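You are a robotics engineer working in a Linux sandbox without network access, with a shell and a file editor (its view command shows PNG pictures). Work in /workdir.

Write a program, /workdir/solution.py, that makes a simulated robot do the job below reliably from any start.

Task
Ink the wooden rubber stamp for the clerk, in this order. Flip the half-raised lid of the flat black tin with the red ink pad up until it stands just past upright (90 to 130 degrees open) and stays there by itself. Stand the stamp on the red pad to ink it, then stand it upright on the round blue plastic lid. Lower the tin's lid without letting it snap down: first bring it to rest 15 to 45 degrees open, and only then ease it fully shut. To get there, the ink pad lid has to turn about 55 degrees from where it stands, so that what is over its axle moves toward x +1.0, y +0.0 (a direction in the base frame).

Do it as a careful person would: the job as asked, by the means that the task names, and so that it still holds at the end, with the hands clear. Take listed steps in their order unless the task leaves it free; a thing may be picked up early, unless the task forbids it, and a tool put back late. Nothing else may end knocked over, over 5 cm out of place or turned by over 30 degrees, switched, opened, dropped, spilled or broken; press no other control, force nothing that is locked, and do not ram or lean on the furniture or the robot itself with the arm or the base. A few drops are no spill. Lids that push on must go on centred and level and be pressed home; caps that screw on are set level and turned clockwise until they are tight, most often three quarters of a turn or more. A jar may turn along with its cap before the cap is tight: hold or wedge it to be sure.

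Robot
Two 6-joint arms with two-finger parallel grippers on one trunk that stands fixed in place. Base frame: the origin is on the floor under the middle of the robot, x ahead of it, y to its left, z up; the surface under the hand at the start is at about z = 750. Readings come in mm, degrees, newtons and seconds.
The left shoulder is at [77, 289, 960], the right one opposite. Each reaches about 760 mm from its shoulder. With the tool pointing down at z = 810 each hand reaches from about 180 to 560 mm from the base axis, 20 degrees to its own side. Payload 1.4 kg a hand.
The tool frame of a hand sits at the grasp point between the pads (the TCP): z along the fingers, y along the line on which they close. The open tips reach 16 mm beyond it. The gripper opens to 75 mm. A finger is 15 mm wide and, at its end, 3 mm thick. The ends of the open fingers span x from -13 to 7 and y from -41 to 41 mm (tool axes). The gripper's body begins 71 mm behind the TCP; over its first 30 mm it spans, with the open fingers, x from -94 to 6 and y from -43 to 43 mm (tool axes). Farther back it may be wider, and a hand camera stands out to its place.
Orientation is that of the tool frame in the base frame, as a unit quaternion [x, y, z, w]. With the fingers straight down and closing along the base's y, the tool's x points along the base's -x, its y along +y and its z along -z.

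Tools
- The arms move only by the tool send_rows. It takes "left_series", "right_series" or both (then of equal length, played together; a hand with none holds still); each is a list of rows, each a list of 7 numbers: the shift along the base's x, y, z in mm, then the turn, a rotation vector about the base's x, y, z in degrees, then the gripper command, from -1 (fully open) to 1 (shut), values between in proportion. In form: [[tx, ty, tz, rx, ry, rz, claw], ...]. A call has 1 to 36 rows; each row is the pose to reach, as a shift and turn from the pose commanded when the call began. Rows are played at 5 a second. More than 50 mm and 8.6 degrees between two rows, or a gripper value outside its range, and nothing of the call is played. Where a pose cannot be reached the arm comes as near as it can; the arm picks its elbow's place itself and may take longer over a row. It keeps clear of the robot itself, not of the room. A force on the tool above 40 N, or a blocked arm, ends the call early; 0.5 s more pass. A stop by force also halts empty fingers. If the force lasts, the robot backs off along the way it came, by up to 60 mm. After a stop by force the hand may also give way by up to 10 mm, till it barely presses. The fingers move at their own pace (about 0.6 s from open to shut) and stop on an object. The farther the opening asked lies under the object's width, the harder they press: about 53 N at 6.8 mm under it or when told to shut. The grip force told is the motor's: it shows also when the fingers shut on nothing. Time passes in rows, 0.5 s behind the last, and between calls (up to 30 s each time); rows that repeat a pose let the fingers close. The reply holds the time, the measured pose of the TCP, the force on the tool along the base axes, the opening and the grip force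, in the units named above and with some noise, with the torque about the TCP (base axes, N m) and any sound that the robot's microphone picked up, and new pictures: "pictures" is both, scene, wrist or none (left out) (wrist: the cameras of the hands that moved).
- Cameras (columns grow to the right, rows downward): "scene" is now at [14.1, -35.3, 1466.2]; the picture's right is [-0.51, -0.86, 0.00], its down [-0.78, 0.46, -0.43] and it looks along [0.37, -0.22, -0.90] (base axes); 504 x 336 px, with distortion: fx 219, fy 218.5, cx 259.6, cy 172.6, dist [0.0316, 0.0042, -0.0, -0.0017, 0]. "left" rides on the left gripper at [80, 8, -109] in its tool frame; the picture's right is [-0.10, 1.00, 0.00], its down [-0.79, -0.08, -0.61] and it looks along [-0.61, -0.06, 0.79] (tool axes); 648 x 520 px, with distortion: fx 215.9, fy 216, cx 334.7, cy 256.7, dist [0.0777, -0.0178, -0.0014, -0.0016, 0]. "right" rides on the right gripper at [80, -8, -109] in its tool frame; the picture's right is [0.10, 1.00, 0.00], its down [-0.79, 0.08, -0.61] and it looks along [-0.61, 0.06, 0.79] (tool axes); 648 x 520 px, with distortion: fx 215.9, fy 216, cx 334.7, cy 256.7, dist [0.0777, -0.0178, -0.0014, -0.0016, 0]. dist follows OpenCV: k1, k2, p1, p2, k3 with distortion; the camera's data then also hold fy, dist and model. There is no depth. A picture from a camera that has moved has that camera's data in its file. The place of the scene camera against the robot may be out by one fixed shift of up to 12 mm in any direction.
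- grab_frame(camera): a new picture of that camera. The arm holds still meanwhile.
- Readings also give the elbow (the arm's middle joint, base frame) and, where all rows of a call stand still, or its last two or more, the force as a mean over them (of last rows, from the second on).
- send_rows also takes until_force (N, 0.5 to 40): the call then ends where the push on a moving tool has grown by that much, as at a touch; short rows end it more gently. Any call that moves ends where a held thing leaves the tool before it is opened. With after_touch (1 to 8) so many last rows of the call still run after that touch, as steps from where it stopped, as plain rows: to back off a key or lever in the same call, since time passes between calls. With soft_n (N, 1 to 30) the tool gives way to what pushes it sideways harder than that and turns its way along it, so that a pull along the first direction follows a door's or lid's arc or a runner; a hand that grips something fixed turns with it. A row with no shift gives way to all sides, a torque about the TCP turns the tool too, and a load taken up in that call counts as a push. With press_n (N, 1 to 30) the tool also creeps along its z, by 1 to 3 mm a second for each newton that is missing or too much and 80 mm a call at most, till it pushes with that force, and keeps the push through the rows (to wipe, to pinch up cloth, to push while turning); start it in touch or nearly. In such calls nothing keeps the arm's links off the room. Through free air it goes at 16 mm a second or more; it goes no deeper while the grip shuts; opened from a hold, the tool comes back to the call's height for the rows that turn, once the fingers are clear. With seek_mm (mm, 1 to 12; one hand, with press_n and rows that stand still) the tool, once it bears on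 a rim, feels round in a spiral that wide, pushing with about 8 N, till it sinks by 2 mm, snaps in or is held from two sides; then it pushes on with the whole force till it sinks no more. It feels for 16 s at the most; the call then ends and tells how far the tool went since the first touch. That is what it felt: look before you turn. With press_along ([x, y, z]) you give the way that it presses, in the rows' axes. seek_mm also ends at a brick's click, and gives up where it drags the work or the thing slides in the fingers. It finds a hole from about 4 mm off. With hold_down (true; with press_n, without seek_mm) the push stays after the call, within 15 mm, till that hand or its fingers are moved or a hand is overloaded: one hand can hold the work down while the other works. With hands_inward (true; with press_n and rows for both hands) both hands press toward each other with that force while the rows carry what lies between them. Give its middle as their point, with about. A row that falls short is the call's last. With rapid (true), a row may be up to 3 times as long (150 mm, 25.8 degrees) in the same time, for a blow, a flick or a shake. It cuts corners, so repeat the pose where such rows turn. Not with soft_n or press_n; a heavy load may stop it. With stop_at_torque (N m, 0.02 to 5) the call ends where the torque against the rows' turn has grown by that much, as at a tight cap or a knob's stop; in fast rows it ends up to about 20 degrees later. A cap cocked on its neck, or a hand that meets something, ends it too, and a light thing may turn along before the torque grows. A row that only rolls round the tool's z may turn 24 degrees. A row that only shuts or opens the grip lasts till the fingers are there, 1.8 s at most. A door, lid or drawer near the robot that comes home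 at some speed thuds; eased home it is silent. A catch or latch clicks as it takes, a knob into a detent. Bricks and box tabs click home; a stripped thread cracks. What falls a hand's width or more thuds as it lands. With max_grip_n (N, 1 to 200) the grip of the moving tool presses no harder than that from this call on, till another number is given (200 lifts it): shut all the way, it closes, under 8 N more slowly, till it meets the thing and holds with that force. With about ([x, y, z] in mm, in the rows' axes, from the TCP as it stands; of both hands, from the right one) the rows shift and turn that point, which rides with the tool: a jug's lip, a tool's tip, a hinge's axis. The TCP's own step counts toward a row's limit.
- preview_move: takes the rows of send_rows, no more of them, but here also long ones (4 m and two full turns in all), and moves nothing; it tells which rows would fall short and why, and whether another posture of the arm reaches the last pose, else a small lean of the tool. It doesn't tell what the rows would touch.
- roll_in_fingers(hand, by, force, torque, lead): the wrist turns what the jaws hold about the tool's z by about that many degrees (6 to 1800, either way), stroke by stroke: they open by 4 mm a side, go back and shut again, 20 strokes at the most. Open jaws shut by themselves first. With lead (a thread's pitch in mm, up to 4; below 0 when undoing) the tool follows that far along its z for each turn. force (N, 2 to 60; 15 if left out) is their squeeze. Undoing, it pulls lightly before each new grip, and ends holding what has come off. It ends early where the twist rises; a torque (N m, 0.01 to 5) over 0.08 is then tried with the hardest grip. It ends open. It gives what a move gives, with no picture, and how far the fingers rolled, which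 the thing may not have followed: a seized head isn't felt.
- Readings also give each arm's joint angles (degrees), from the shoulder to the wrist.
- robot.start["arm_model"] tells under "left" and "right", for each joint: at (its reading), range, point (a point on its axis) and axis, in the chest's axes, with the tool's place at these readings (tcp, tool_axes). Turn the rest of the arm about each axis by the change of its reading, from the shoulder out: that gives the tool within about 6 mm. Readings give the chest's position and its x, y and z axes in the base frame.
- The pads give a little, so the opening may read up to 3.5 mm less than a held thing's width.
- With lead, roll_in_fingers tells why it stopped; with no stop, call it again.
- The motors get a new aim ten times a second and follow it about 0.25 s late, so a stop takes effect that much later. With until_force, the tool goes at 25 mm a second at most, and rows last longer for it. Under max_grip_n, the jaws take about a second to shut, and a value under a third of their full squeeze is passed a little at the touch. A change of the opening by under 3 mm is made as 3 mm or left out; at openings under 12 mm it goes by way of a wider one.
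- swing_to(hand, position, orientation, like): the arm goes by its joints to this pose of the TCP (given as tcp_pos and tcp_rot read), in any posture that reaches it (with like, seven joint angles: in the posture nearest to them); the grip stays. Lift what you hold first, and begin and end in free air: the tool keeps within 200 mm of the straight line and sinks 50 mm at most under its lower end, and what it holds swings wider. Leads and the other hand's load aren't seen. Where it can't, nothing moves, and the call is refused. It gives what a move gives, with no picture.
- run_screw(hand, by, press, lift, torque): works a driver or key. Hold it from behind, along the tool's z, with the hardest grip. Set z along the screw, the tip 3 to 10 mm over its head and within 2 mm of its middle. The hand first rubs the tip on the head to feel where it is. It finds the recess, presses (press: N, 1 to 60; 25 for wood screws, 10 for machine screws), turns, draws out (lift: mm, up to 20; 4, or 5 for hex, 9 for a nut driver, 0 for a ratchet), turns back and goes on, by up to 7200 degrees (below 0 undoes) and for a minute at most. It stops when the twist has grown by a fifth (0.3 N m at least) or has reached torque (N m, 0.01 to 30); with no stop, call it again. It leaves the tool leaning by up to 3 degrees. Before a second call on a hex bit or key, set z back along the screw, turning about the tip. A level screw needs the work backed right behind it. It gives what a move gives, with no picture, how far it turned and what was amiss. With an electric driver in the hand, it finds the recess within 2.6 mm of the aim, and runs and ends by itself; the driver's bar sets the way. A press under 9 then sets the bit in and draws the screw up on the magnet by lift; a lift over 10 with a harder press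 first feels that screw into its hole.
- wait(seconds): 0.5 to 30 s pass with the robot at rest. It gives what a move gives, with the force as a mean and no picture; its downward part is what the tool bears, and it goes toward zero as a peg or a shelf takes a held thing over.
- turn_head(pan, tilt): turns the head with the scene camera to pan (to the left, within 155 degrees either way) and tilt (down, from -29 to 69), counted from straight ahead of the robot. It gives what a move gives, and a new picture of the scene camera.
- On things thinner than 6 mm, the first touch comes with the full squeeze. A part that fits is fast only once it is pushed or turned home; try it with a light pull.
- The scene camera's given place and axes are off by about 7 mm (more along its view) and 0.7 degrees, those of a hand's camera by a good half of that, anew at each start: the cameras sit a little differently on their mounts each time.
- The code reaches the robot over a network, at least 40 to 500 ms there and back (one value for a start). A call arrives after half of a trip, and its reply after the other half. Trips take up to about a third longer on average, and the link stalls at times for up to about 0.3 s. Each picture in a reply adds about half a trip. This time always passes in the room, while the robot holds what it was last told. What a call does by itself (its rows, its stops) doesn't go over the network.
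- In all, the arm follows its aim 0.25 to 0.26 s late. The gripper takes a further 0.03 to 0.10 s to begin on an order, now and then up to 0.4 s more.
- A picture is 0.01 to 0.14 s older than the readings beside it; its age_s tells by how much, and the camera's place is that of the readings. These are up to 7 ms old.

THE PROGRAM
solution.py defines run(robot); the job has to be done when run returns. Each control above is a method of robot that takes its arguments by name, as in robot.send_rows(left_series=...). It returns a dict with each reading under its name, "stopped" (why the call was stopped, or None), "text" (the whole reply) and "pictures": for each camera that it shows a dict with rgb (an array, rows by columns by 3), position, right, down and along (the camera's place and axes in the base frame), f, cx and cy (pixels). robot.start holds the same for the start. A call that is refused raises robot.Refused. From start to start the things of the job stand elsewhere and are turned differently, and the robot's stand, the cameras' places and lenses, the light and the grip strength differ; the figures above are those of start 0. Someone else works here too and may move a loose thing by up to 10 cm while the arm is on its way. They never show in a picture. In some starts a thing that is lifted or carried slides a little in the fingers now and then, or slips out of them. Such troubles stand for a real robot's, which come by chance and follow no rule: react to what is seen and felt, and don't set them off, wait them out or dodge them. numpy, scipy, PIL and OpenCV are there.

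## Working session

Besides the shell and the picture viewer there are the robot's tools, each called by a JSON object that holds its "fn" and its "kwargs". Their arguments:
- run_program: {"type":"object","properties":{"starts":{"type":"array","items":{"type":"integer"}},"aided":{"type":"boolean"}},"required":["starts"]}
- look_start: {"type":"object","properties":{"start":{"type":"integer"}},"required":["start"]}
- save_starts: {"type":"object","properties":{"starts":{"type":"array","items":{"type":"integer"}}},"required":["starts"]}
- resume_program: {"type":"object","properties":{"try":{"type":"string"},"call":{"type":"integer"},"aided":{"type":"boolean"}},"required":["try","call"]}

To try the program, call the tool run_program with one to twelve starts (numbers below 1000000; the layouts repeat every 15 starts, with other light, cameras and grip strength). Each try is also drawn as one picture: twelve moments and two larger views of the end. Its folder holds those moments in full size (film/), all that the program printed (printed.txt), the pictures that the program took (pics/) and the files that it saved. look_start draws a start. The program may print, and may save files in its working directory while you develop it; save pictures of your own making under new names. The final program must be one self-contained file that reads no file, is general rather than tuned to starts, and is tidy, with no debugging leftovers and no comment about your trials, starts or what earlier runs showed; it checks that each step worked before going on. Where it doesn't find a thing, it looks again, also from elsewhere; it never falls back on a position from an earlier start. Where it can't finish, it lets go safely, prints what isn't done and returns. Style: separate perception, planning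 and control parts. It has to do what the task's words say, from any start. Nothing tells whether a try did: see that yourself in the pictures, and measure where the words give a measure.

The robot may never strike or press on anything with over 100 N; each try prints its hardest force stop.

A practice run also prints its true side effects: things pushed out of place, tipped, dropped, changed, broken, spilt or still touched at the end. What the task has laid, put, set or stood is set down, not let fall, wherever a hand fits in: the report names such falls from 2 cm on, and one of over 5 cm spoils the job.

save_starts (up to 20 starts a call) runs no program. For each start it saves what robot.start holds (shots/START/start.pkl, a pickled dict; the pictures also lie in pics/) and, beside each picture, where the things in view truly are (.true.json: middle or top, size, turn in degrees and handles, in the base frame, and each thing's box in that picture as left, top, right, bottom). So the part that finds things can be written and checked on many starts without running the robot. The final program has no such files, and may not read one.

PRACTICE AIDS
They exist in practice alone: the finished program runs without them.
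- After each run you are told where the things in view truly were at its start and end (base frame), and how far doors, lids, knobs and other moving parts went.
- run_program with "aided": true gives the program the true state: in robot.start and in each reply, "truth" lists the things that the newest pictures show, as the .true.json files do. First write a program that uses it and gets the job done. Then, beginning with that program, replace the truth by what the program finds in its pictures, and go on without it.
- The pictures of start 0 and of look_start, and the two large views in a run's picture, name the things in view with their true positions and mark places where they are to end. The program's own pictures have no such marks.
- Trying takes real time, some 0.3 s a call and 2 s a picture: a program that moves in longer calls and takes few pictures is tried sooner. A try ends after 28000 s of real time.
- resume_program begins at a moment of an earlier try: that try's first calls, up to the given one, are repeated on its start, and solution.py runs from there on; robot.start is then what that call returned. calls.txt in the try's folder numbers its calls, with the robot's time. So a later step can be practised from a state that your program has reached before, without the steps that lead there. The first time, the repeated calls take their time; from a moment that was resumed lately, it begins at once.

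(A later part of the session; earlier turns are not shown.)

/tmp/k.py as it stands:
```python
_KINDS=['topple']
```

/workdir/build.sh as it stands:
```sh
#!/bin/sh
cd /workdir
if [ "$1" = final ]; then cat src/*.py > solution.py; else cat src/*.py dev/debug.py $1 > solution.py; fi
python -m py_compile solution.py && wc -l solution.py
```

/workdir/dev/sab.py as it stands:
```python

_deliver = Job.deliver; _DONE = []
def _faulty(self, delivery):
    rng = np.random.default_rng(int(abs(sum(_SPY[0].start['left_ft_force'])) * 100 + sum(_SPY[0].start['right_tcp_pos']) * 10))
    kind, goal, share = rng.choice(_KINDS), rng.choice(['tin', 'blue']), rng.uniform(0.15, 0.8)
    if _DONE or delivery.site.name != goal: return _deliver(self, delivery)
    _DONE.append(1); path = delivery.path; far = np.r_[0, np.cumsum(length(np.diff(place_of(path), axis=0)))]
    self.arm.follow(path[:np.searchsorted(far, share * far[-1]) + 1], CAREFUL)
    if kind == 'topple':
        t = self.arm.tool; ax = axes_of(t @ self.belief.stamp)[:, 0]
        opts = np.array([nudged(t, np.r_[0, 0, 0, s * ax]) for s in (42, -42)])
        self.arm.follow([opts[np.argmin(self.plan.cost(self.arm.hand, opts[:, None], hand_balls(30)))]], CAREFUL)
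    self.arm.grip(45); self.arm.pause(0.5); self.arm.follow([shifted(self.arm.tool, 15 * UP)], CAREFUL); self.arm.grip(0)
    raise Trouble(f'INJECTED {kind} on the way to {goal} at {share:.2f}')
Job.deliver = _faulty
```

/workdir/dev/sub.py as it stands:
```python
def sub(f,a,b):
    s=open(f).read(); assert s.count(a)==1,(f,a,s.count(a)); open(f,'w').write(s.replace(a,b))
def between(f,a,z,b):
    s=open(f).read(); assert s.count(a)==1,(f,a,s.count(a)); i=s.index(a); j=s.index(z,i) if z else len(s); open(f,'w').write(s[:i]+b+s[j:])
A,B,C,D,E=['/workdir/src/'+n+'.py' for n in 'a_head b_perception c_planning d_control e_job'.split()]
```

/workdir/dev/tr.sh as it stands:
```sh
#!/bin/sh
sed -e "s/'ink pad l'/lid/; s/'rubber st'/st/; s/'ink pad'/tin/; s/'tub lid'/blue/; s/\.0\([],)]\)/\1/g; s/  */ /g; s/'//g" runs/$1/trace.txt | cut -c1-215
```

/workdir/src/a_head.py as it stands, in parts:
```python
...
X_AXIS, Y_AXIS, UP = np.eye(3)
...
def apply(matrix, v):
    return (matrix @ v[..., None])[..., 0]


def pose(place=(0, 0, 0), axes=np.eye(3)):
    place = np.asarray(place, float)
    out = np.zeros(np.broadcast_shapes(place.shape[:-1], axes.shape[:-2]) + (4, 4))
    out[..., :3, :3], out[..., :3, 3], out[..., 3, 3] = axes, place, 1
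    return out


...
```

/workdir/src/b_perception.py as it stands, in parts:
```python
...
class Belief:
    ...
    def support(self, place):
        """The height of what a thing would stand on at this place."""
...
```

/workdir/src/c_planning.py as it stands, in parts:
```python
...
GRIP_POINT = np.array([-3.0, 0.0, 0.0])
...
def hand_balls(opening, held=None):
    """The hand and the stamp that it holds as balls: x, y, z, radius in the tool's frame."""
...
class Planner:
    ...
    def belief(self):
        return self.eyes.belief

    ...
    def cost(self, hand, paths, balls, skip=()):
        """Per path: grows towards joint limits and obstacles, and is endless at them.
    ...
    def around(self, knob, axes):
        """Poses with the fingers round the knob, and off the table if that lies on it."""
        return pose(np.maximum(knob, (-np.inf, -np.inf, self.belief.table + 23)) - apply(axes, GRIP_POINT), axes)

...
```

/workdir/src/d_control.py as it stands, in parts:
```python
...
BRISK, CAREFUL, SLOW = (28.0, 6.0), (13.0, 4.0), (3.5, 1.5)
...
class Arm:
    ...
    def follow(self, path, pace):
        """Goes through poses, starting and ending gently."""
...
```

{"fn": "run_program", "kwargs": {"starts": [20,0,1,7], "aided": true}}

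```text
start 20: the program ran to its end; ended at 267 s after 116 calls; force stops 0; side effects: clip tub/cap was pushed out of place; picture: runs/017_start20/film.png
truly, at the start (base frame, mm): ink pad lid middle [541.0, 150.0, 796.0], turned to 54.9 degrees (shut 0.0, open 180.0); rubber stamp middle [611.0, 83.0, 789.0], turned 110.0 degrees; ink pad middle [520.0, 150.0, 757.0], turned -90.0 degrees; tub lid middle [450.0, -50.0, 755.0], turned -90.0 degrees; stiff large envelope middle [622.0, 400.0, 820.0], turned -82.0 degrees; stiff large envelope middle [624.0, 400.0, 821.0], turned -82.0 degrees; stiff large envelope middle [620.0, 404.0, 819.0], turned -82.0 degrees; stiff large envelope middle [621.0, 406.0, 823.0], turned -82.0 degrees; stiff large envelope middle [623.0, 405.0, 824.0], turned -82.0 degrees; stiff large envelope middle [621.0, 402.0, 817.0], turned -82.0 degrees; large envelope middle [623.0, 407.0, 826.0], its own corners [[455.0, 484.0, 826.0], [489.0, 278.0, 826.0], [791.0, 329.0, 826.0], [756.0, 535.0, 826.0]], 100% lying open; stiff large envelope middle [621.0, 402.0, 816.0], turned -82.0 degrees; stiff large envelope middle [621.0, 406.0, 815.0], turned -82.0 degrees; stiff large envelope middle [621.0, 406.0, 813.0], turned -82.0 degrees; large envelope middle [629.0, 405.0, 827.0], its own corners [[461.0, 483.0, 829.0], [496.0, 277.0, 827.0], [797.0, 327.0, 829.0], [763.0, 533.0, 826.0]], 100% lying open; stiff large envelope middle [617.0, 413.0, 809.0], turned -82.0 degrees
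truly, at the end (base frame, mm): ink pad lid middle [520.0, 150.0, 769.0], turned to -0.0 degrees (shut 0.0, open 180.0); rubber stamp middle [530.0, -98.0, 800.0], turned -137.0 degrees; ink pad middle [520.0, 150.0, 757.0], turned -90.0 degrees; tub lid middle [528.0, -97.0, 755.0], turned -59.0 degrees; large envelope middle [482.0, -592.0, 750.0], its own corners [[372.0, -741.0, 750.0], [581.0, -749.0, 750.0], [592.0, -443.0, 750.0], [383.0, -436.0, 750.0]], 100% lying open; stiff large envelope middle [621.0, 406.0, 823.0], turned -82.0 degrees; large envelope middle [623.0, 407.0, 826.0], its own corners [[455.0, 484.0, 826.0], [489.0, 278.0, 826.0], [791.0, 329.0, 826.0], [756.0, 535.0, 826.0]], 100% lying open; stiff large envelope middle [620.0, 404.0, 819.0], turned -82.0 degrees; stiff large envelope middle [623.0, 405.0, 824.0], turned -82.0 degrees; stiff large envelope middle [622.0, 400.0, 820.0], turned -82.0 degrees; large envelope middle [490.0, -592.0, 752.0], its own corners [[385.0, -745.0, 752.0], [594.0, -745.0, 752.0], [594.0, -439.0, 752.0], [385.0, -439.0, 752.0]], 100% lying open; stiff large envelope middle [624.0, 400.0, 821.0], turned -82.0 degrees; stiff large envelope middle [621.0, 402.0, 817.0], turned -82.0 degrees; stiff large envelope middle [621.0, 402.0, 816.0], turned -82.0 degrees; large envelope middle [486.0, -596.0, 751.0], its own corners [[389.0, -754.0, 751.0], [598.0, -743.0, 751.0], [582.0, -438.0, 751.0], [374.0, -449.0, 751.0]], 100% lying open; stiff large envelope middle [621.0, 406.0, 815.0], turned -82.0 degrees
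truly, parts that move: ink pad lid turns from 0 (shut) to 180 (open) degrees: 54.9 at the start, -0 to 105.2 on the way, -0 at the end; desk drawer slides from 0 (shut) to 320 (open) mm: 21 at the start, 21 to 21 on the way, 21 at the end
Trouble: INJECTED topple on the way to blue at 0.69
Done.

start 0: the program ran to its end; ended at 262 s after 127 calls; force stops 0; side effects: none; picture: runs/017_start0/film.png
truly, at the start (base frame, mm): ink pad lid middle [441.0, 50.0, 796.0], turned to 54.9 degrees (shut 0.0, open 180.0); rubber stamp middle [574.0, -168.0, 789.0], turned -83.0 degrees; ink pad middle [420.0, 50.0, 757.0], turned -90.0 degrees; tub lid middle [350.0, -150.0, 755.0], turned -90.0 degrees; stiff large envelope middle [522.0, 300.0, 820.0], turned -82.0 degrees; stiff large envelope middle [524.0, 300.0, 821.0], turned -82.0 degrees; stiff large envelope middle [523.0, 305.0, 824.0], turned -82.0 degrees; large envelope middle [523.0, 307.0, 826.0], its own corners [[355.0, 384.0, 826.0], [389.0, 178.0, 826.0], [691.0, 229.0, 826.0], [656.0, 435.0, 826.0]], 100% lying open; stiff large envelope middle [521.0, 306.0, 823.0], turned -82.0 degrees; stiff large envelope middle [520.0, 304.0, 819.0], turned -82.0 degrees; stiff large envelope middle [521.0, 302.0, 817.0], turned -82.0 degrees; stiff large envelope middle [521.0, 302.0, 816.0], turned -82.0 degrees; large envelope middle [529.0, 305.0, 827.0], its own corners [[361.0, 383.0, 829.0], [396.0, 177.0, 827.0], [697.0, 227.0, 829.0], [663.0, 433.0, 826.0]], 100% lying open; stiff large envelope middle [521.0, 306.0, 815.0], turned -82.0 degrees; stiff large envelope middle [521.0, 306.0, 813.0], turned -82.0 degrees; stiff large envelope middle [517.0, 313.0, 809.0],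 turned -82.0 degrees
truly, at the end (base frame, mm): ink pad lid middle [420.0, 50.0, 769.0], turned to -0.0 degrees (shut 0.0, open 180.0); rubber stamp middle [348.0, -152.0, 800.0], turned 125.0 degrees; ink pad middle [420.0, 50.0, 757.0], turned -90.0 degrees; tub lid middle [350.0, -150.0, 755.0], turned -90.0 degrees; large envelope middle [523.0, 307.0, 826.0], its own corners [[355.0, 384.0, 826.0], [389.0, 178.0, 826.0], [691.0, 229.0, 826.0], [656.0, 435.0, 826.0]], 100% lying open; stiff large envelope middle [521.0, 306.0, 823.0], turned -82.0 degrees; stiff large envelope middle [523.0, 305.0, 824.0], turned -82.0 degrees; stiff large envelope middle [520.0, 304.0, 819.0], turned -82.0 degrees; stiff large envelope middle [522.0, 300.0, 820.0], turned -82.0 degrees; stiff large envelope middle [524.0, 300.0, 821.0], turned -82.0 degrees; stiff large envelope middle [521.0, 302.0, 817.0], turned -82.0 degrees; stiff large envelope middle [517.0, 313.0, 809.0], turned -82.0 degrees; stiff large envelope middle [521.0, 302.0, 816.0], turned -82.0 degrees; stiff large envelope middle [521.0, 306.0, 815.0], turned -82.0 degrees; stiff large envelope middle [516.0, 314.0, 808.0], turned -82.0 degrees; stiff large envelope middle [518.0, 314.0, 811.0], turned -82.0 degrees
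truly, parts that move: ink pad lid turns from 0 (shut) to 180 (open) degrees: 54.9 at the start, -0 to 105.5 on the way, -0 at the end; desk drawer slides from 0 (shut) to 320 (open) mm: 21 at the start, 21 to 21 on the way, 21 at the end
Trouble: INJECTED topple on the way to tin at 0.31
Done.

start 1: the program ran to its end; ended at 239 s after 116 calls; force stops 0; side effects: none; picture: runs/017_start1/film.png
truly, at the start (base frame, mm): ink pad lid middle [441.0, 150.0, 796.0], turned to 54.9 degrees (shut 0.0, open 180.0); rubber stamp middle [516.0, -66.0, 789.0], turned 51.0 degrees; ink pad middle [420.0, 150.0, 757.0], turned -90.0 degrees; tub lid middle [350.0, -50.0, 755.0], turned -90.0 degrees; stiff large envelope middle [522.0, 400.0, 820.0], turned -82.0 degrees; stiff large envelope middle [524.0, 400.0, 821.0], turned -82.0 degrees; stiff large envelope middle [523.0, 405.0, 824.0], turned -82.0 degrees; stiff large envelope middle [520.0, 404.0, 819.0], turned -82.0 degrees; stiff large envelope middle [521.0, 406.0, 823.0], turned -82.0 degrees; stiff large envelope middle [521.0, 402.0, 817.0], turned -82.0 degrees; large envelope middle [523.0, 407.0, 826.0], its own corners [[355.0, 484.0, 826.0], [389.0, 278.0, 826.0], [691.0, 329.0, 826.0], [656.0, 535.0, 826.0]], 100% lying open; stiff large envelope middle [521.0, 402.0, 816.0], turned -82.0 degrees; large envelope middle [529.0, 405.0, 827.0], its own corners [[361.0, 483.0, 829.0], [396.0, 277.0, 827.0], [697.0, 327.0, 829.0], [663.0, 533.0, 826.0]], 100% lying open; stiff large envelope middle [521.0, 406.0, 815.0], turned -82.0 degrees; stiff large envelope middle [521.0, 406.0, 813.0], turned -82.0 degrees; stiff large envelope middle [517.0, 413.0, 809.0], turned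 -82.0 degrees
truly, at the end (base frame, mm): ink pad lid middle [420.0, 150.0, 769.0], turned to -0.0 degrees (shut 0.0, open 180.0); rubber stamp middle [349.0, -50.0, 800.0], turned -116.0 degrees; ink pad middle [420.0, 150.0, 757.0], turned -90.0 degrees; tub lid middle [350.0, -50.0, 755.0], turned -90.0 degrees; large envelope middle [523.0, 407.0, 826.0], its own corners [[355.0, 484.0, 826.0], [389.0, 278.0, 826.0], [691.0, 329.0, 826.0], [656.0, 535.0, 826.0]], 100% lying open; stiff large envelope middle [521.0, 406.0, 823.0], turned -82.0 degrees; stiff large envelope middle [523.0, 405.0, 824.0], turned -82.0 degrees; stiff large envelope middle [520.0, 404.0, 819.0], turned -82.0 degrees; stiff large envelope middle [522.0, 400.0, 820.0], turned -82.0 degrees; stiff large envelope middle [524.0, 400.0, 821.0], turned -82.0 degrees; stiff large envelope middle [521.0, 402.0, 817.0], turned -82.0 degrees; stiff large envelope middle [521.0, 402.0, 816.0], turned -82.0 degrees; stiff large envelope middle [521.0, 406.0, 815.0], turned -82.0 degrees; large envelope middle [529.0, 405.0, 827.0], its own corners [[361.0, 483.0, 829.0], [396.0, 277.0, 827.0], [697.0, 327.0, 829.0], [663.0, 533.0, 826.0]], 100% lying open; stiff large envelope middle [521.0, 406.0, 813.0], turned -82.0 degrees; stiff large envelope middle [517.0, 413.0, 809.0], turned -82.0 degrees
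truly, parts that move: ink pad lid turns from 0 (shut) to 180 (open) degrees: 54.9 at the start, -0 to 104.1 on the way, -0 at the end; desk drawer slides from 0 (shut) to 320 (open) mm: 21 at the start, 21 to 21 on the way, 21 at the end
Trouble: INJECTED topple on the way to tin at 0.23
Done.

start 7: the program ran to its end; ended at 158 s after 83 calls; force stops 0; side effects: rubber stamp tipped; rubber stamp was dropped, not set down; rubber stamp was let fall 4 cm into its place; picture: runs/017_start7/film.png
truly, at the start (base frame, mm): ink pad lid middle [491.0, 50.0, 796.0], turned to 54.9 degrees (shut 0.0, open 180.0); rubber stamp middle [599.0, -131.0, 789.0], turned 155.0 degrees; ink pad middle [470.0, 50.0, 757.0], turned -90.0 degrees; tub lid middle [400.0, -150.0, 755.0], turned -90.0 degrees; stiff large envelope middle [572.0, 300.0, 820.0], turned -82.0 degrees; stiff large envelope middle [574.0, 300.0, 821.0], turned -82.0 degrees; stiff large envelope middle [571.0, 306.0, 823.0], turned -82.0 degrees; stiff large envelope middle [573.0, 305.0, 824.0], turned -82.0 degrees; stiff large envelope middle [570.0, 304.0, 819.0], turned -82.0 degrees; large envelope middle [573.0, 307.0, 826.0], its own corners [[405.0, 384.0, 826.0], [439.0, 178.0, 826.0], [741.0, 229.0, 826.0], [706.0, 435.0, 826.0]], 100% lying open; stiff large envelope middle [571.0, 302.0, 817.0], turned -82.0 degrees; stiff large envelope middle [571.0, 302.0, 816.0], turned -82.0 degrees; stiff large envelope middle [571.0, 306.0, 815.0], turned -82.0 degrees; stiff large envelope middle [571.0, 306.0, 813.0], turned -82.0 degrees; large envelope middle [579.0, 305.0, 827.0], its own corners [[411.0, 383.0, 829.0], [446.0, 177.0, 827.0], [747.0, 227.0,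 829.0], [713.0, 433.0, 826.0]], 100% lying open; stiff large envelope middle [567.0, 313.0, 809.0], turned -82.0 degrees
truly, at the end (base frame, mm): ink pad lid middle [589.0, -16.0, 796.0], turned to 105.2 degrees (shut 0.0, open 180.0); rubber stamp middle [446.0, -148.0, 771.0], turned 106.0 degrees; ink pad middle [537.0, -25.0, 757.0], turned -80.0 degrees; tub lid middle [399.0, -150.0, 755.0], turned -90.0 degrees; large envelope middle [573.0, 307.0, 826.0], its own corners [[405.0, 384.0, 826.0], [439.0, 178.0, 826.0], [741.0, 229.0, 826.0], [706.0, 435.0, 826.0]], 100% lying open; stiff large envelope middle [571.0, 306.0, 823.0], turned -82.0 degrees; stiff large envelope middle [573.0, 305.0, 824.0], turned -82.0 degrees; stiff large envelope middle [570.0, 304.0, 819.0], turned -82.0 degrees; stiff large envelope middle [572.0, 300.0, 820.0], turned -82.0 degrees; stiff large envelope middle [567.0, 313.0, 809.0], turned -82.0 degrees; stiff large envelope middle [566.0, 314.0, 808.0], turned -82.0 degrees; stiff large envelope middle [574.0, 300.0, 821.0], turned -82.0 degrees; stiff large envelope middle [571.0, 302.0, 817.0], turned -82.0 degrees; stiff large envelope middle [568.0, 314.0, 811.0], turned -82.0 degrees; stiff large envelope middle [571.0, 302.0, 816.0], turned -82.0 degrees; stiff large envelope middle [571.0, 306.0, 815.0], turned -82.0 degrees
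truly, parts that move: ink pad lid turns from 0 (shut) to 180 (open) degrees: 54.9 at the start, 54.6 to 105.2 on the way, 105.2 at the end; desk drawer slides from 0 (shut) to 320 (open) mm: 21 at the start, 21 to 21 on the way, 21 at the end
Trouble: the tin has been moved
Trouble: INJECTED topple on the way to blue at 0.58
Trouble: no hand gets at the stamp
Trouble: no hand gets at the stamp
Trouble: no hand gets at the stamp
Trouble: no hand gets at the stamp
Trouble: no hand gets at the stamp
Trouble: no hand gets at the stamp
Trouble: no hand gets at the stamp
Not done: stand the stamp on the blue lid; lower the lid part way; shut the lid; see that the stamp still stands on the blue lid
```

```bash
cd /workdir && dev/tr.sh 017_start20 | sed -n '/INJECTED/,/PUSH/p' | cut -c1-190 | head -30; echo; dev/tr.sh 017_start7 | sed -n '/INJECTED/,/PUSH/p' | head -6
```

```text
>> Trouble: INJECTED topple on the way to blue at 0.69
[56] 119s left follow [460.5 9.9 885.1] b-28 l59 miss [ 0.1 -0.1 -0.2] fr [82 37 52] sag [ 0 -25 -8] Fz -3.3 w 0.0
[57] SEE left 1.8s [blue, stamp, tin] [0.99/166/1, 0.00/0/0X, 0.11/15/1X, 0.91/106/0, 0.89/208/1] tab 749.8 tin [520. 147.5 -2.1 101.6] +-3.5 blue [ 520.4 -100.2] stamp None [394.7 -14.1 763
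 TRUE {lid: 105.2, st: ([423, -17, 764], 84, 88), tin: ([520, 150, 757], -90, 0), blue: ([528, -97, 755], -59, 0)}
GRASP 2.2s right b-10 l45 56
[58] 128s left follow [ 249.2 320. 1002.8] b-25 l1 miss [ 0.8 -0.1 -3. ] fr [64 30 44] sag [ 23 -16 -19] Fz -1.3 w 0.0
[59] 130s right grip [ 252.1 -320.9 998.9] b25 l1 fr [66 40 37] sag [-8 14 -9] Fz -0.7 w 56.0
[60] 134s right follow [364.8 -10.9 833.7] b-10 l44 miss [1.4 1.8 1.6] fr [70 29 37] sag [-3 0 -9] Fz 1.3 w 56.0
[61] SEE right 0.2s [blue, stamp, tin] [0.84/210/3, 1.00/72/2, 0.87/94/0] tab 751.6 tin [520. 148. -2.1 104.7] +-1.1 blue [519.5 -99.8] stamp None [394. -13.1 765.2] yaw 82 tilt 88.5 
 TRUE {lid: 105.2, st: ([423, -17, 764], 84, 88), tin: ([520, 150, 757], -90, 0), blue: ([528, -97, 755], -59, 0)}
[62] 137s right follow [365.8 -9.4 835.6] b-10 l45 miss [-0.3 1.3 1.6] fr [77 30 36] sag [-12 -1 -10] Fz -2.5 w 56.0
[63] 140s right follow [392.2 -13.4 772.9] b-10 l45 miss [-0.3 0.7 -0.5] fr [77 24 50] sag [-12 7 -29] Fz 0.4 w 56.0
[64] SEE right 0.3s [blue, stamp, tin] [0.81/199/6, 0.65/28/0, 0.69/71/3] tab 751.8 tin [520. 148.2 -2.1 104.2] +-0.8 blue [519.2 -99.8] stamp None [393.5 -12.7 765.9] yaw 82 tilt 88.4 
 TRUE {lid: 105.2, st: ([423, -17, 764], 84, 88), tin: ([520, 150, 757], -90, 0), blue: ([528, -97, 755], -59, 0)}
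[65] 143s right grip [391.5 -9.1 772.7] b-10 l45 fr [77 24 50] sag [-12 7 -29] Fz 0.1 w 28.3
[67] 147s right follow [389.9 -11. 801.6] b-10 l45 miss [1.5 1.9 2.1] fr [81 29 44] sag [-17 0 -37] Fz -2.2 w 28.3
[68] SEE right 0.2s [blue, stamp, tin] [0.71/198/4, 1.00/68/0, 0.88/57/0] tab 752.1 tin [520. 148.3 -2.1 104.2] +-0.8 blue [519.1 -99.7] stamp right [391.4 -12.4 795.4] yaw 81 tilt 87.8 [2.7
 TRUE {lid: 105.2, st: ([421, -18, 792], 82, 88), tin: ([520, 150, 757], -90, 0), blue: ([528, -97, 755], -59, 0)}
DELIVERY 0.4s (blue, 56, b-229 l43)
[70] 160s right follow [515.5 -94.8 846.4] b-229 l43 miss [-0.1 -0.5 2.5] fr [96 46 54] sag [-37 22 -50] Fz -2.5 w 28.0
[71] SEE right 0.1s [blue, stamp] [-, 1.00/104/0, 0.96/66/0] tab 752.1 tin [520. 148.3 -2.2 104.2] +-0.8 blue [519.2 -99.8] stamp right [518.9 -98.9 844.6] yaw 40 tilt 1.4 [3.4 0.1 5.7]
 TRUE {lid: 105.2, st: ([527, -96, 819], -138, 1), tin: ([520, 150, 757], -90, 0), blue: ([528, -97, 755], -59, 0)}
[72] 164s right follow [514.6 -92.3 832.4] b-228 l44 miss [ 0.5 -2.6 2. ] fr [100 32 36] sag [-31 3 -26] Fz 0.6 w 28.3
[73] 165s right follow [514.5 -95.9 831.2] b-229 l44 miss [0.5 1.1 3.2] fr [90 29 31] sag [-44 6 -32] Fz -0.2 w 28.3
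[74] 167s right follow [515. -94.2 833.3] b-229 l44 miss [-0. -0.6 1.1] fr [95 28 31] sag [-50 12 -30] Fz -3.7 w 28.3
[75] SEE right 0.2s [blue, stamp] [-, 1.00/109/7, 0.94/66/0] tab 751.9 tin [520.1 148.2 -2.1 104.2] +-0.8 blue [519.3 -99.8] stamp right [520. -99.3 831.3] yaw 41 tilt 0.3 [3.5 0.1 5.6]
 TRUE {lid: 105.2, st: ([529, -97, 805], -137, 0), tin: ([520, 150, 757], -90, 0), blue: ([528, -97, 755], -59, 0)}
[80] 176s right touch_down [516.2 -95.4 826.2] b-229 l44 fr [95 28 31] sag [-50 12 -30] Fz 2.3 w 28.0
[81] 178s right grip [516.7 -95.7 827.4] b-229 l44 fr [95 28 31] sag [-50 12 -30] Fz -0.6 w 56.0
[82] 180s right follow [499.8 -76.1 893.9] b-229 l45 miss [-0.9 0. -1.7] fr [87 32 39] sag [-39 6 -19] Fz -4.8 w 56.0

>> Trouble: INJECTED topple on the way to blue at 0.58
[66] 125s right follow [ 451.9 -101.3 885.3] b23 l65 miss [-0.6 -0.4 -0.1] fr [51 20 24] sag [-11 23 -44] Fz -3.6 w 0.0
[67] SEE right 1.5s [tin] [0.91/222/1, -, 0.18/32/1X, -, -] tab 750.2 tin [538.7 -25.2 9.4 105.2] +-1.2 blue [ 400.3 -148.8] stamp None [ 452.1 -100.6 862.9] yaw 101 tilt 42.2 
 TRUE {lid: 105.2, st: ([446, -148, 771], 106, 77), tin: ([537, -25, 757], -80, 0), blue: ([399, -150, 755], -90, 0)}
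[68] 130s right follow [ 450.8 -101. 947.5] b27 l15 miss [-1.8 -1.1 -1.5] fr [51 38 29] sag [-20 47 -50] Fz 1.6 w 0.0
[69] SEE right 1.5s [blue, stamp, tin] [0.93/117/1, 0.94/100/5, 0.27/22/2X, 0.92/135/4] tab 750.2 tin [538.8 -25.2 9.3 104.7] +-1.5 blue [ 400.1 -149. ] stamp None [ 424.6 -153.1 773.2] yaw 105 tilt 78.6 
```

```bash
cd /workdir && python - <<'EOF'
exec(open('dev/sub.py').read())
sub(C,'''        """Poses with the fingers round the knob, and off the table if that lies on it."""
        return pose(np.maximum(knob, (-np.inf, -np.inf, self.belief.table + 23)) - apply(axes, GRIP_POINT), axes)''',
'''        """Poses with the fingers round the knob; a little higher if that lies on something."""
        lift = np.clip(self.belief.support(knob) + 23 - knob[2], 0, 10)
        return pose(knob + lift * UP - apply(axes, GRIP_POINT), axes)''')
sub('dev/sab.py',"        self.arm.follow([opts[np.argmin(self.plan.cost(self.arm.hand, opts[:, None], hand_balls(30)))]], CAREFUL)","        cost = self.plan.cost(self.arm.hand, opts[:, None], hand_balls(30))\n        if np.isfinite(cost.min()): self.arm.follow([opts[cost.argmin()]], CAREFUL)")
EOF
echo "_KINDS=['topple','drop']" > /tmp/k.py; ./build.sh "/tmp/k.py dev/sab.py"
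```

```text
1667 solution.py
```

{"fn": "run_program", "kwargs": {"starts": [7,24,25,27,28,29], "aided": true}}

```text
start 7: the program ran to its end; ended at 313 s after 153 calls; force stops 0; side effects: none; picture: runs/018_start7/film.png
truly, at the start (base frame, mm): ink pad lid middle [491.0, 50.0, 796.0], turned to 54.9 degrees (shut 0.0, open 180.0); rubber stamp middle [599.0, -131.0, 789.0], turned 155.0 degrees; ink pad middle [470.0, 50.0, 757.0], turned -90.0 degrees; tub lid middle [400.0, -150.0, 755.0], turned -90.0 degrees; stiff large envelope middle [572.0, 300.0, 820.0], turned -82.0 degrees; stiff large envelope middle [574.0, 300.0, 821.0], turned -82.0 degrees; stiff large envelope middle [571.0, 306.0, 823.0], turned -82.0 degrees; stiff large envelope middle [573.0, 305.0, 824.0], turned -82.0 degrees; stiff large envelope middle [570.0, 304.0, 819.0], turned -82.0 degrees; large envelope middle [573.0, 307.0, 826.0], its own corners [[405.0, 384.0, 826.0], [439.0, 178.0, 826.0], [741.0, 229.0, 826.0], [706.0, 435.0, 826.0]], 100% lying open; stiff large envelope middle [571.0, 302.0, 817.0], turned -82.0 degrees; stiff large envelope middle [571.0, 302.0, 816.0], turned -82.0 degrees; stiff large envelope middle [571.0, 306.0, 815.0], turned -82.0 degrees; stiff large envelope middle [571.0, 306.0, 813.0], turned -82.0 degrees; large envelope middle [579.0, 305.0, 827.0], its own corners [[411.0, 383.0, 829.0], [446.0, 177.0, 827.0], [747.0, 227.0, 829.0], [713.0, 433.0, 826.0]], 100% lying open; stiff large envelope middle [567.0, 313.0, 809.0], turned -82.0 degrees
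truly, at the end (base frame, mm): ink pad lid middle [471.0, 50.0, 769.0], turned to -0.0 degrees (shut 0.0, open 180.0); rubber stamp middle [400.0, -150.0, 800.0], turned -27.0 degrees; ink pad middle [471.0, 50.0, 757.0], turned -90.0 degrees; tub lid middle [401.0, -148.0, 755.0], turned -90.0 degrees; large envelope middle [573.0, 307.0, 826.0], its own corners [[405.0, 384.0, 826.0], [439.0, 178.0, 826.0], [741.0, 229.0, 826.0], [706.0, 435.0, 826.0]], 100% lying open; stiff large envelope middle [571.0, 306.0, 823.0], turned -82.0 degrees; stiff large envelope middle [573.0, 305.0, 824.0], turned -82.0 degrees; stiff large envelope middle [570.0, 304.0, 819.0], turned -82.0 degrees; stiff large envelope middle [572.0, 300.0, 820.0], turned -82.0 degrees; stiff large envelope middle [567.0, 313.0, 809.0], turned -82.0 degrees; stiff large envelope middle [566.0, 314.0, 808.0], turned -82.0 degrees; stiff large envelope middle [571.0, 302.0, 817.0], turned -82.0 degrees; stiff large envelope middle [574.0, 300.0, 821.0], turned -82.0 degrees; stiff large envelope middle [568.0, 314.0, 811.0], turned -82.0 degrees; stiff large envelope middle [571.0, 302.0, 816.0], turned -82.0 degrees; stiff large envelope middle [571.0, 306.0, 815.0], turned -82.0 degrees
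truly, parts that move: ink pad lid turns from 0 (shut) to 180 (open) degrees: 54.9 at the start, -0 to 104.8 on the way, -0 at the end; desk drawer slides from 0 (shut) to 320 (open) mm: 21 at the start, 21 to 21 on the way, 21 at the end
Trouble: INJECTED drop on the way to blue at 0.58
Trouble: the stamp is not to be seen where it was
Done.

start 24: the program ran to its end; ended at 209 s after 112 calls; force stops 0; side effects: none; picture: runs/018_start24/film.png
truly, at the start (base frame, mm): ink pad lid middle [491.0, 150.0, 796.0], turned to 54.9 degrees (shut 0.0, open 180.0); rubber stamp middle [562.0, 66.0, 789.0], turned -101.0 degrees; ink pad middle [470.0, 150.0, 757.0], turned -90.0 degrees; tub lid middle [400.0, -50.0, 755.0], turned -90.0 degrees; stiff large envelope middle [572.0, 400.0, 820.0], turned -82.0 degrees; stiff large envelope middle [571.0, 406.0, 823.0], turned -82.0 degrees; stiff large envelope middle [570.0, 404.0, 819.0], turned -82.0 degrees; stiff large envelope middle [574.0, 400.0, 821.0], turned -82.0 degrees; stiff large envelope middle [573.0, 405.0, 824.0], turned -82.0 degrees; large envelope middle [573.0, 407.0, 826.0], its own corners [[405.0, 484.0, 826.0], [439.0, 278.0, 826.0], [741.0, 329.0, 826.0], [706.0, 535.0, 826.0]], 100% lying open; stiff large envelope middle [571.0, 402.0, 817.0], turned -82.0 degrees; stiff large envelope middle [571.0, 402.0, 816.0], turned -82.0 degrees; stiff large envelope middle [571.0, 406.0, 815.0], turned -82.0 degrees; stiff large envelope middle [571.0, 406.0, 813.0], turned -82.0 degrees; large envelope middle [579.0, 405.0, 827.0], its own corners [[411.0, 483.0, 829.0], [446.0, 277.0, 827.0], [747.0, 327.0, 829.0], [713.0, 533.0, 826.0]], 100% lying open; stiff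 large envelope middle [567.0, 413.0, 809.0], turned -82.0 degrees
truly, at the end (base frame, mm): ink pad lid middle [470.0, 149.0, 769.0], turned to -0.0 degrees (shut 0.0, open 180.0); rubber stamp middle [399.0, -51.0, 800.0], turned -114.0 degrees; ink pad middle [470.0, 149.0, 757.0], turned -90.0 degrees; tub lid middle [400.0, -50.0, 755.0], turned -90.0 degrees; stiff large envelope middle [571.0, 406.0, 823.0], turned -82.0 degrees; large envelope middle [573.0, 407.0, 826.0], its own corners [[405.0, 484.0, 826.0], [439.0, 278.0, 826.0], [741.0, 329.0, 826.0], [706.0, 535.0, 826.0]], 100% lying open; stiff large envelope middle [573.0, 405.0, 824.0], turned -82.0 degrees; stiff large envelope middle [570.0, 404.0, 819.0], turned -82.0 degrees; stiff large envelope middle [572.0, 400.0, 820.0], turned -82.0 degrees; stiff large envelope middle [574.0, 400.0, 821.0], turned -82.0 degrees; stiff large envelope middle [571.0, 402.0, 817.0], turned -82.0 degrees; stiff large envelope middle [571.0, 402.0, 816.0], turned -82.0 degrees; stiff large envelope middle [571.0, 406.0, 815.0], turned -82.0 degrees; stiff large envelope middle [571.0, 406.0, 813.0], turned -82.0 degrees; stiff large envelope middle [567.0, 413.0, 809.0], turned -82.0 degrees; large envelope middle [579.0, 405.0, 827.0], its own corners [[411.0, 483.0, 829.0], [446.0, 277.0, 827.0], [747.0, 327.0, 829.0], [713.0, 533.0, 826.0]], 100% lying open
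truly, parts that move: ink pad lid turns from 0 (shut) to 180 (open) degrees: 54.9 at the start, -0 to 106.3 on the way, -0 at the end; desk drawer slides from 0 (shut) to 320 (open) mm: 21 at the start, 21 to 21 on the way, 21 at the end
Trouble: INJECTED drop on the way to tin at 0.59
Done.

start 25: the program ran to its end; ended at 235 s after 123 calls; force stops 0; side effects: none; picture: runs/018_start25/film.png
truly, at the start (base frame, mm): ink pad lid middle [441.0, 100.0, 796.0], turned to 54.9 degrees (shut 0.0, open 180.0); rubber stamp middle [553.0, -89.0, 789.0], turned -113.0 degrees; ink pad middle [420.0, 100.0, 757.0], turned -90.0 degrees; tub lid middle [350.0, -100.0, 755.0], turned -90.0 degrees; stiff large envelope middle [522.0, 350.0, 820.0], turned -82.0 degrees; stiff large envelope middle [523.0, 355.0, 824.0], turned -82.0 degrees; large envelope middle [523.0, 357.0, 826.0], its own corners [[355.0, 434.0, 826.0], [389.0, 228.0, 826.0], [691.0, 279.0, 826.0], [656.0, 485.0, 826.0]], 100% lying open; stiff large envelope middle [524.0, 350.0, 821.0], turned -82.0 degrees; stiff large envelope middle [521.0, 356.0, 823.0], turned -82.0 degrees; stiff large envelope middle [520.0, 354.0, 819.0], turned -82.0 degrees; stiff large envelope middle [521.0, 352.0, 817.0], turned -82.0 degrees; stiff large envelope middle [521.0, 352.0, 816.0], turned -82.0 degrees; large envelope middle [529.0, 355.0, 827.0], its own corners [[361.0, 433.0, 829.0], [396.0, 227.0, 827.0], [697.0, 277.0, 829.0], [663.0, 483.0, 826.0]], 100% lying open; stiff large envelope middle [521.0, 356.0, 815.0], turned -82.0 degrees; stiff large envelope middle [521.0, 356.0, 813.0], turned -82.0 degrees; stiff large envelope middle [517.0, 363.0, 809.0],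 turned -82.0 degrees
truly, at the end (base frame, mm): ink pad lid middle [420.0, 100.0, 769.0], turned to -0.0 degrees (shut 0.0, open 180.0); rubber stamp middle [349.0, -102.0, 800.0], turned -117.0 degrees; ink pad middle [420.0, 100.0, 757.0], turned -90.0 degrees; tub lid middle [350.0, -100.0, 755.0], turned -90.0 degrees; large envelope middle [523.0, 357.0, 826.0], its own corners [[355.0, 434.0, 826.0], [389.0, 228.0, 826.0], [691.0, 279.0, 826.0], [656.0, 485.0, 826.0]], 100% lying open; stiff large envelope middle [521.0, 356.0, 823.0], turned -82.0 degrees; stiff large envelope middle [523.0, 355.0, 824.0], turned -82.0 degrees; stiff large envelope middle [520.0, 354.0, 819.0], turned -82.0 degrees; stiff large envelope middle [522.0, 350.0, 820.0], turned -82.0 degrees; stiff large envelope middle [524.0, 350.0, 821.0], turned -82.0 degrees; stiff large envelope middle [521.0, 352.0, 817.0], turned -82.0 degrees; stiff large envelope middle [521.0, 352.0, 816.0], turned -82.0 degrees; stiff large envelope middle [521.0, 356.0, 815.0], turned -82.0 degrees; stiff large envelope middle [517.0, 363.0, 809.0], turned -82.0 degrees; large envelope middle [529.0, 355.0, 827.0], its own corners [[361.0, 433.0, 829.0], [396.0, 227.0, 827.0], [697.0, 277.0, 829.0], [663.0, 483.0, 826.0]], 100% lying open; stiff large envelope middle [521.0, 356.0, 813.0], turned -82.0 degrees
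truly, parts that move: ink pad lid turns from 0 (shut) to 180 (open) degrees: 54.9 at the start, -0 to 106.4 on the way, -0 at the end; desk drawer slides from 0 (shut) to 320 (open) mm: 21 at the start, 21 to 21 on the way, 21 at the end
Trouble: INJECTED drop on the way to tin at 0.51
Done.

start 27: the program ran to its end; ended at 247 s after 120 calls; force stops 0; side effects: none; picture: runs/018_start27/film.png
truly, at the start (base frame, mm): ink pad lid middle [491.0, 50.0, 796.0], turned to 54.9 degrees (shut 0.0, open 180.0); rubber stamp middle [564.0, -101.0, 789.0], turned -119.0 degrees; ink pad middle [470.0, 50.0, 757.0], turned -90.0 degrees; tub lid middle [400.0, -150.0, 755.0], turned -90.0 degrees; large envelope middle [573.0, 307.0, 826.0], its own corners [[405.0, 384.0, 826.0], [439.0, 178.0, 826.0], [741.0, 229.0, 826.0], [706.0, 435.0, 826.0]], 100% lying open; stiff large envelope middle [572.0, 300.0, 820.0], turned -82.0 degrees; stiff large envelope middle [573.0, 305.0, 824.0], turned -82.0 degrees; stiff large envelope middle [571.0, 306.0, 823.0], turned -82.0 degrees; stiff large envelope middle [574.0, 300.0, 821.0], turned -82.0 degrees; stiff large envelope middle [570.0, 304.0, 819.0], turned -82.0 degrees; stiff large envelope middle [571.0, 302.0, 817.0], turned -82.0 degrees; stiff large envelope middle [571.0, 302.0, 816.0], turned -82.0 degrees; large envelope middle [579.0, 305.0, 827.0], its own corners [[411.0, 383.0, 829.0], [446.0, 177.0, 827.0], [747.0, 227.0, 829.0], [713.0, 433.0, 826.0]], 100% lying open; stiff large envelope middle [571.0, 306.0, 815.0], turned -82.0 degrees; stiff large envelope middle [571.0, 306.0, 813.0], turned -82.0 degrees; stiff large envelope middle [567.0, 313.0, 809.0],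 turned -82.0 degrees
truly, at the end (base frame, mm): ink pad lid middle [470.0, 50.0, 769.0], turned to -0.0 degrees (shut 0.0, open 180.0); rubber stamp middle [401.0, -153.0, 800.0], turned 27.0 degrees; ink pad middle [470.0, 50.0, 757.0], turned -90.0 degrees; tub lid middle [400.0, -150.0, 755.0], turned -90.0 degrees; large envelope middle [573.0, 307.0, 826.0], its own corners [[405.0, 384.0, 826.0], [439.0, 178.0, 826.0], [741.0, 229.0, 826.0], [706.0, 435.0, 826.0]], 100% lying open; stiff large envelope middle [571.0, 306.0, 823.0], turned -82.0 degrees; stiff large envelope middle [573.0, 305.0, 824.0], turned -82.0 degrees; stiff large envelope middle [570.0, 304.0, 819.0], turned -82.0 degrees; stiff large envelope middle [572.0, 300.0, 820.0], turned -82.0 degrees; stiff large envelope middle [567.0, 313.0, 809.0], turned -82.0 degrees; stiff large envelope middle [574.0, 300.0, 821.0], turned -82.0 degrees; stiff large envelope middle [571.0, 302.0, 817.0], turned -82.0 degrees; stiff large envelope middle [566.0, 314.0, 808.0], turned -82.0 degrees; stiff large envelope middle [571.0, 302.0, 816.0], turned -82.0 degrees; stiff large envelope middle [568.0, 314.0, 811.0], turned -82.0 degrees; stiff large envelope middle [571.0, 306.0, 815.0], turned -82.0 degrees
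truly, parts that move: ink pad lid turns from 0 (shut) to 180 (open) degrees: 54.9 at the start, -0 to 106.4 on the way, -0 at the end; desk drawer slides from 0 (shut) to 320 (open) mm: 21 at the start, 21 to 21 on the way, 21 at the end
Trouble: INJECTED topple on the way to blue at 0.48
Done.

start 28: the program ran to its end; ended at 271 s after 123 calls; force stops 0; side effects: none; picture: runs/018_start28/film.png
truly, at the start (base frame, mm): ink pad lid middle [491.0, 150.0, 796.0], turned to 54.9 degrees (shut 0.0, open 180.0); rubber stamp middle [610.0, 62.0, 789.0], turned -160.0 degrees; ink pad middle [470.0, 150.0, 757.0], turned -90.0 degrees; tub lid middle [400.0, -50.0, 755.0], turned -90.0 degrees; stiff large envelope middle [572.0, 400.0, 820.0], turned -82.0 degrees; stiff large envelope middle [574.0, 400.0, 821.0], turned -82.0 degrees; stiff large envelope middle [570.0, 404.0, 819.0], turned -82.0 degrees; stiff large envelope middle [571.0, 406.0, 823.0], turned -82.0 degrees; stiff large envelope middle [573.0, 405.0, 824.0], turned -82.0 degrees; large envelope middle [573.0, 407.0, 826.0], its own corners [[405.0, 484.0, 826.0], [439.0, 278.0, 826.0], [741.0, 329.0, 826.0], [706.0, 535.0, 826.0]], 100% lying open; stiff large envelope middle [571.0, 402.0, 817.0], turned -82.0 degrees; stiff large envelope middle [571.0, 402.0, 816.0], turned -82.0 degrees; stiff large envelope middle [571.0, 406.0, 815.0], turned -82.0 degrees; stiff large envelope middle [571.0, 406.0, 813.0], turned -82.0 degrees; large envelope middle [579.0, 405.0, 827.0], its own corners [[411.0, 483.0, 829.0], [446.0, 277.0, 827.0], [747.0, 327.0, 829.0], [713.0, 533.0, 826.0]], 100% lying open; stiff large envelope middle [567.0, 413.0, 809.0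], turned -82.0 degrees
truly, at the end (base frame, mm): ink pad lid middle [470.0, 150.0, 769.0], turned to -0.0 degrees (shut 0.0, open 180.0); rubber stamp middle [400.0, -49.0, 800.0], turned -115.0 degrees; ink pad middle [470.0, 150.0, 757.0], turned -90.0 degrees; tub lid middle [400.0, -50.0, 755.0], turned -90.0 degrees; stiff large envelope middle [571.0, 406.0, 823.0], turned -82.0 degrees; large envelope middle [573.0, 407.0, 826.0], its own corners [[405.0, 484.0, 826.0], [439.0, 278.0, 826.0], [741.0, 329.0, 826.0], [706.0, 535.0, 826.0]], 100% lying open; stiff large envelope middle [573.0, 405.0, 824.0], turned -82.0 degrees; stiff large envelope middle [570.0, 404.0, 819.0], turned -82.0 degrees; stiff large envelope middle [572.0, 400.0, 820.0], turned -82.0 degrees; stiff large envelope middle [574.0, 400.0, 821.0], turned -82.0 degrees; stiff large envelope middle [571.0, 402.0, 817.0], turned -82.0 degrees; stiff large envelope middle [571.0, 402.0, 816.0], turned -82.0 degrees; stiff large envelope middle [571.0, 406.0, 815.0], turned -82.0 degrees; stiff large envelope middle [571.0, 406.0, 813.0], turned -82.0 degrees; stiff large envelope middle [567.0, 413.0, 809.0], turned -82.0 degrees; stiff large envelope middle [566.0, 414.0, 808.0], turned -82.0 degrees
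truly, parts that move: ink pad lid turns from 0 (shut) to 180 (open) degrees: 54.9 at the start, -0 to 106.2 on the way, -0 at the end; desk drawer slides from 0 (shut) to 320 (open) mm: 21 at the start, 21 to 21 on the way, 21 at the end
Trouble: INJECTED topple on the way to tin at 0.26
Done.

start 29: the program ran to its end; ended at 263 s after 131 calls; force stops 0; side effects: none; picture: runs/018_start29/film.png
truly, at the start (base frame, mm): ink pad lid middle [541.0, 150.0, 796.0], turned to 54.9 degrees (shut 0.0, open 180.0); rubber stamp middle [673.0, 4.0, 789.0], turned -83.0 degrees; ink pad middle [520.0, 150.0, 757.0], turned -90.0 degrees; tub lid middle [450.0, -50.0, 755.0], turned -90.0 degrees; stiff large envelope middle [622.0, 400.0, 820.0], turned -82.0 degrees; stiff large envelope middle [624.0, 400.0, 821.0], turned -82.0 degrees; stiff large envelope middle [620.0, 404.0, 819.0], turned -82.0 degrees; stiff large envelope middle [621.0, 402.0, 817.0], turned -82.0 degrees; stiff large envelope middle [621.0, 406.0, 823.0], turned -82.0 degrees; stiff large envelope middle [623.0, 405.0, 824.0], turned -82.0 degrees; stiff large envelope middle [621.0, 402.0, 816.0], turned -82.0 degrees; large envelope middle [623.0, 407.0, 826.0], its own corners [[455.0, 484.0, 826.0], [489.0, 278.0, 826.0], [791.0, 329.0, 826.0], [756.0, 535.0, 826.0]], 100% lying open; stiff large envelope middle [621.0, 406.0, 815.0], turned -82.0 degrees; stiff large envelope middle [621.0, 406.0, 813.0], turned -82.0 degrees; large envelope middle [629.0, 405.0, 827.0], its own corners [[461.0, 483.0, 829.0], [496.0, 277.0, 827.0], [797.0, 327.0, 829.0], [763.0, 533.0, 826.0]], 100% lying open; stiff large envelope middle [617.0, 413.0, 809.0], turned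 -82.0 degrees
truly, at the end (base frame, mm): ink pad lid middle [521.0, 150.0, 769.0], turned to -0.0 degrees (shut 0.0, open 180.0); rubber stamp middle [440.0, -68.0, 800.0], turned -18.0 degrees; ink pad middle [521.0, 150.0, 757.0], turned -90.0 degrees; tub lid middle [439.0, -62.0, 755.0], turned -91.0 degrees; stiff large envelope middle [621.0, 406.0, 823.0], turned -82.0 degrees; large envelope middle [623.0, 407.0, 826.0], its own corners [[455.0, 484.0, 826.0], [489.0, 278.0, 826.0], [791.0, 329.0, 826.0], [756.0, 535.0, 826.0]], 100% lying open; stiff large envelope middle [620.0, 404.0, 819.0], turned -82.0 degrees; stiff large envelope middle [623.0, 405.0, 824.0], turned -82.0 degrees; stiff large envelope middle [622.0, 400.0, 820.0], turned -82.0 degrees; stiff large envelope middle [624.0, 400.0, 821.0], turned -82.0 degrees; stiff large envelope middle [621.0, 402.0, 817.0], turned -82.0 degrees; stiff large envelope middle [621.0, 402.0, 816.0], turned -82.0 degrees; stiff large envelope middle [621.0, 406.0, 815.0], turned -82.0 degrees; stiff large envelope middle [617.0, 413.0, 809.0], turned -82.0 degrees; stiff large envelope middle [621.0, 406.0, 813.0], turned -82.0 degrees; stiff large envelope middle [616.0, 414.0, 808.0], turned -82.0 degrees
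truly, parts that move: ink pad lid turns from 0 (shut) to 180 (open) degrees: 54.9 at the start, -0 to 104.9 on the way, -0 at the end; desk drawer slides from 0 (shut) to 320 (open) mm: 21 at the start, 21 to 21 on the way, 21 at the end
Trouble: INJECTED topple on the way to blue at 0.59
Trouble: the tin is not to be seen where it was
Done.
```

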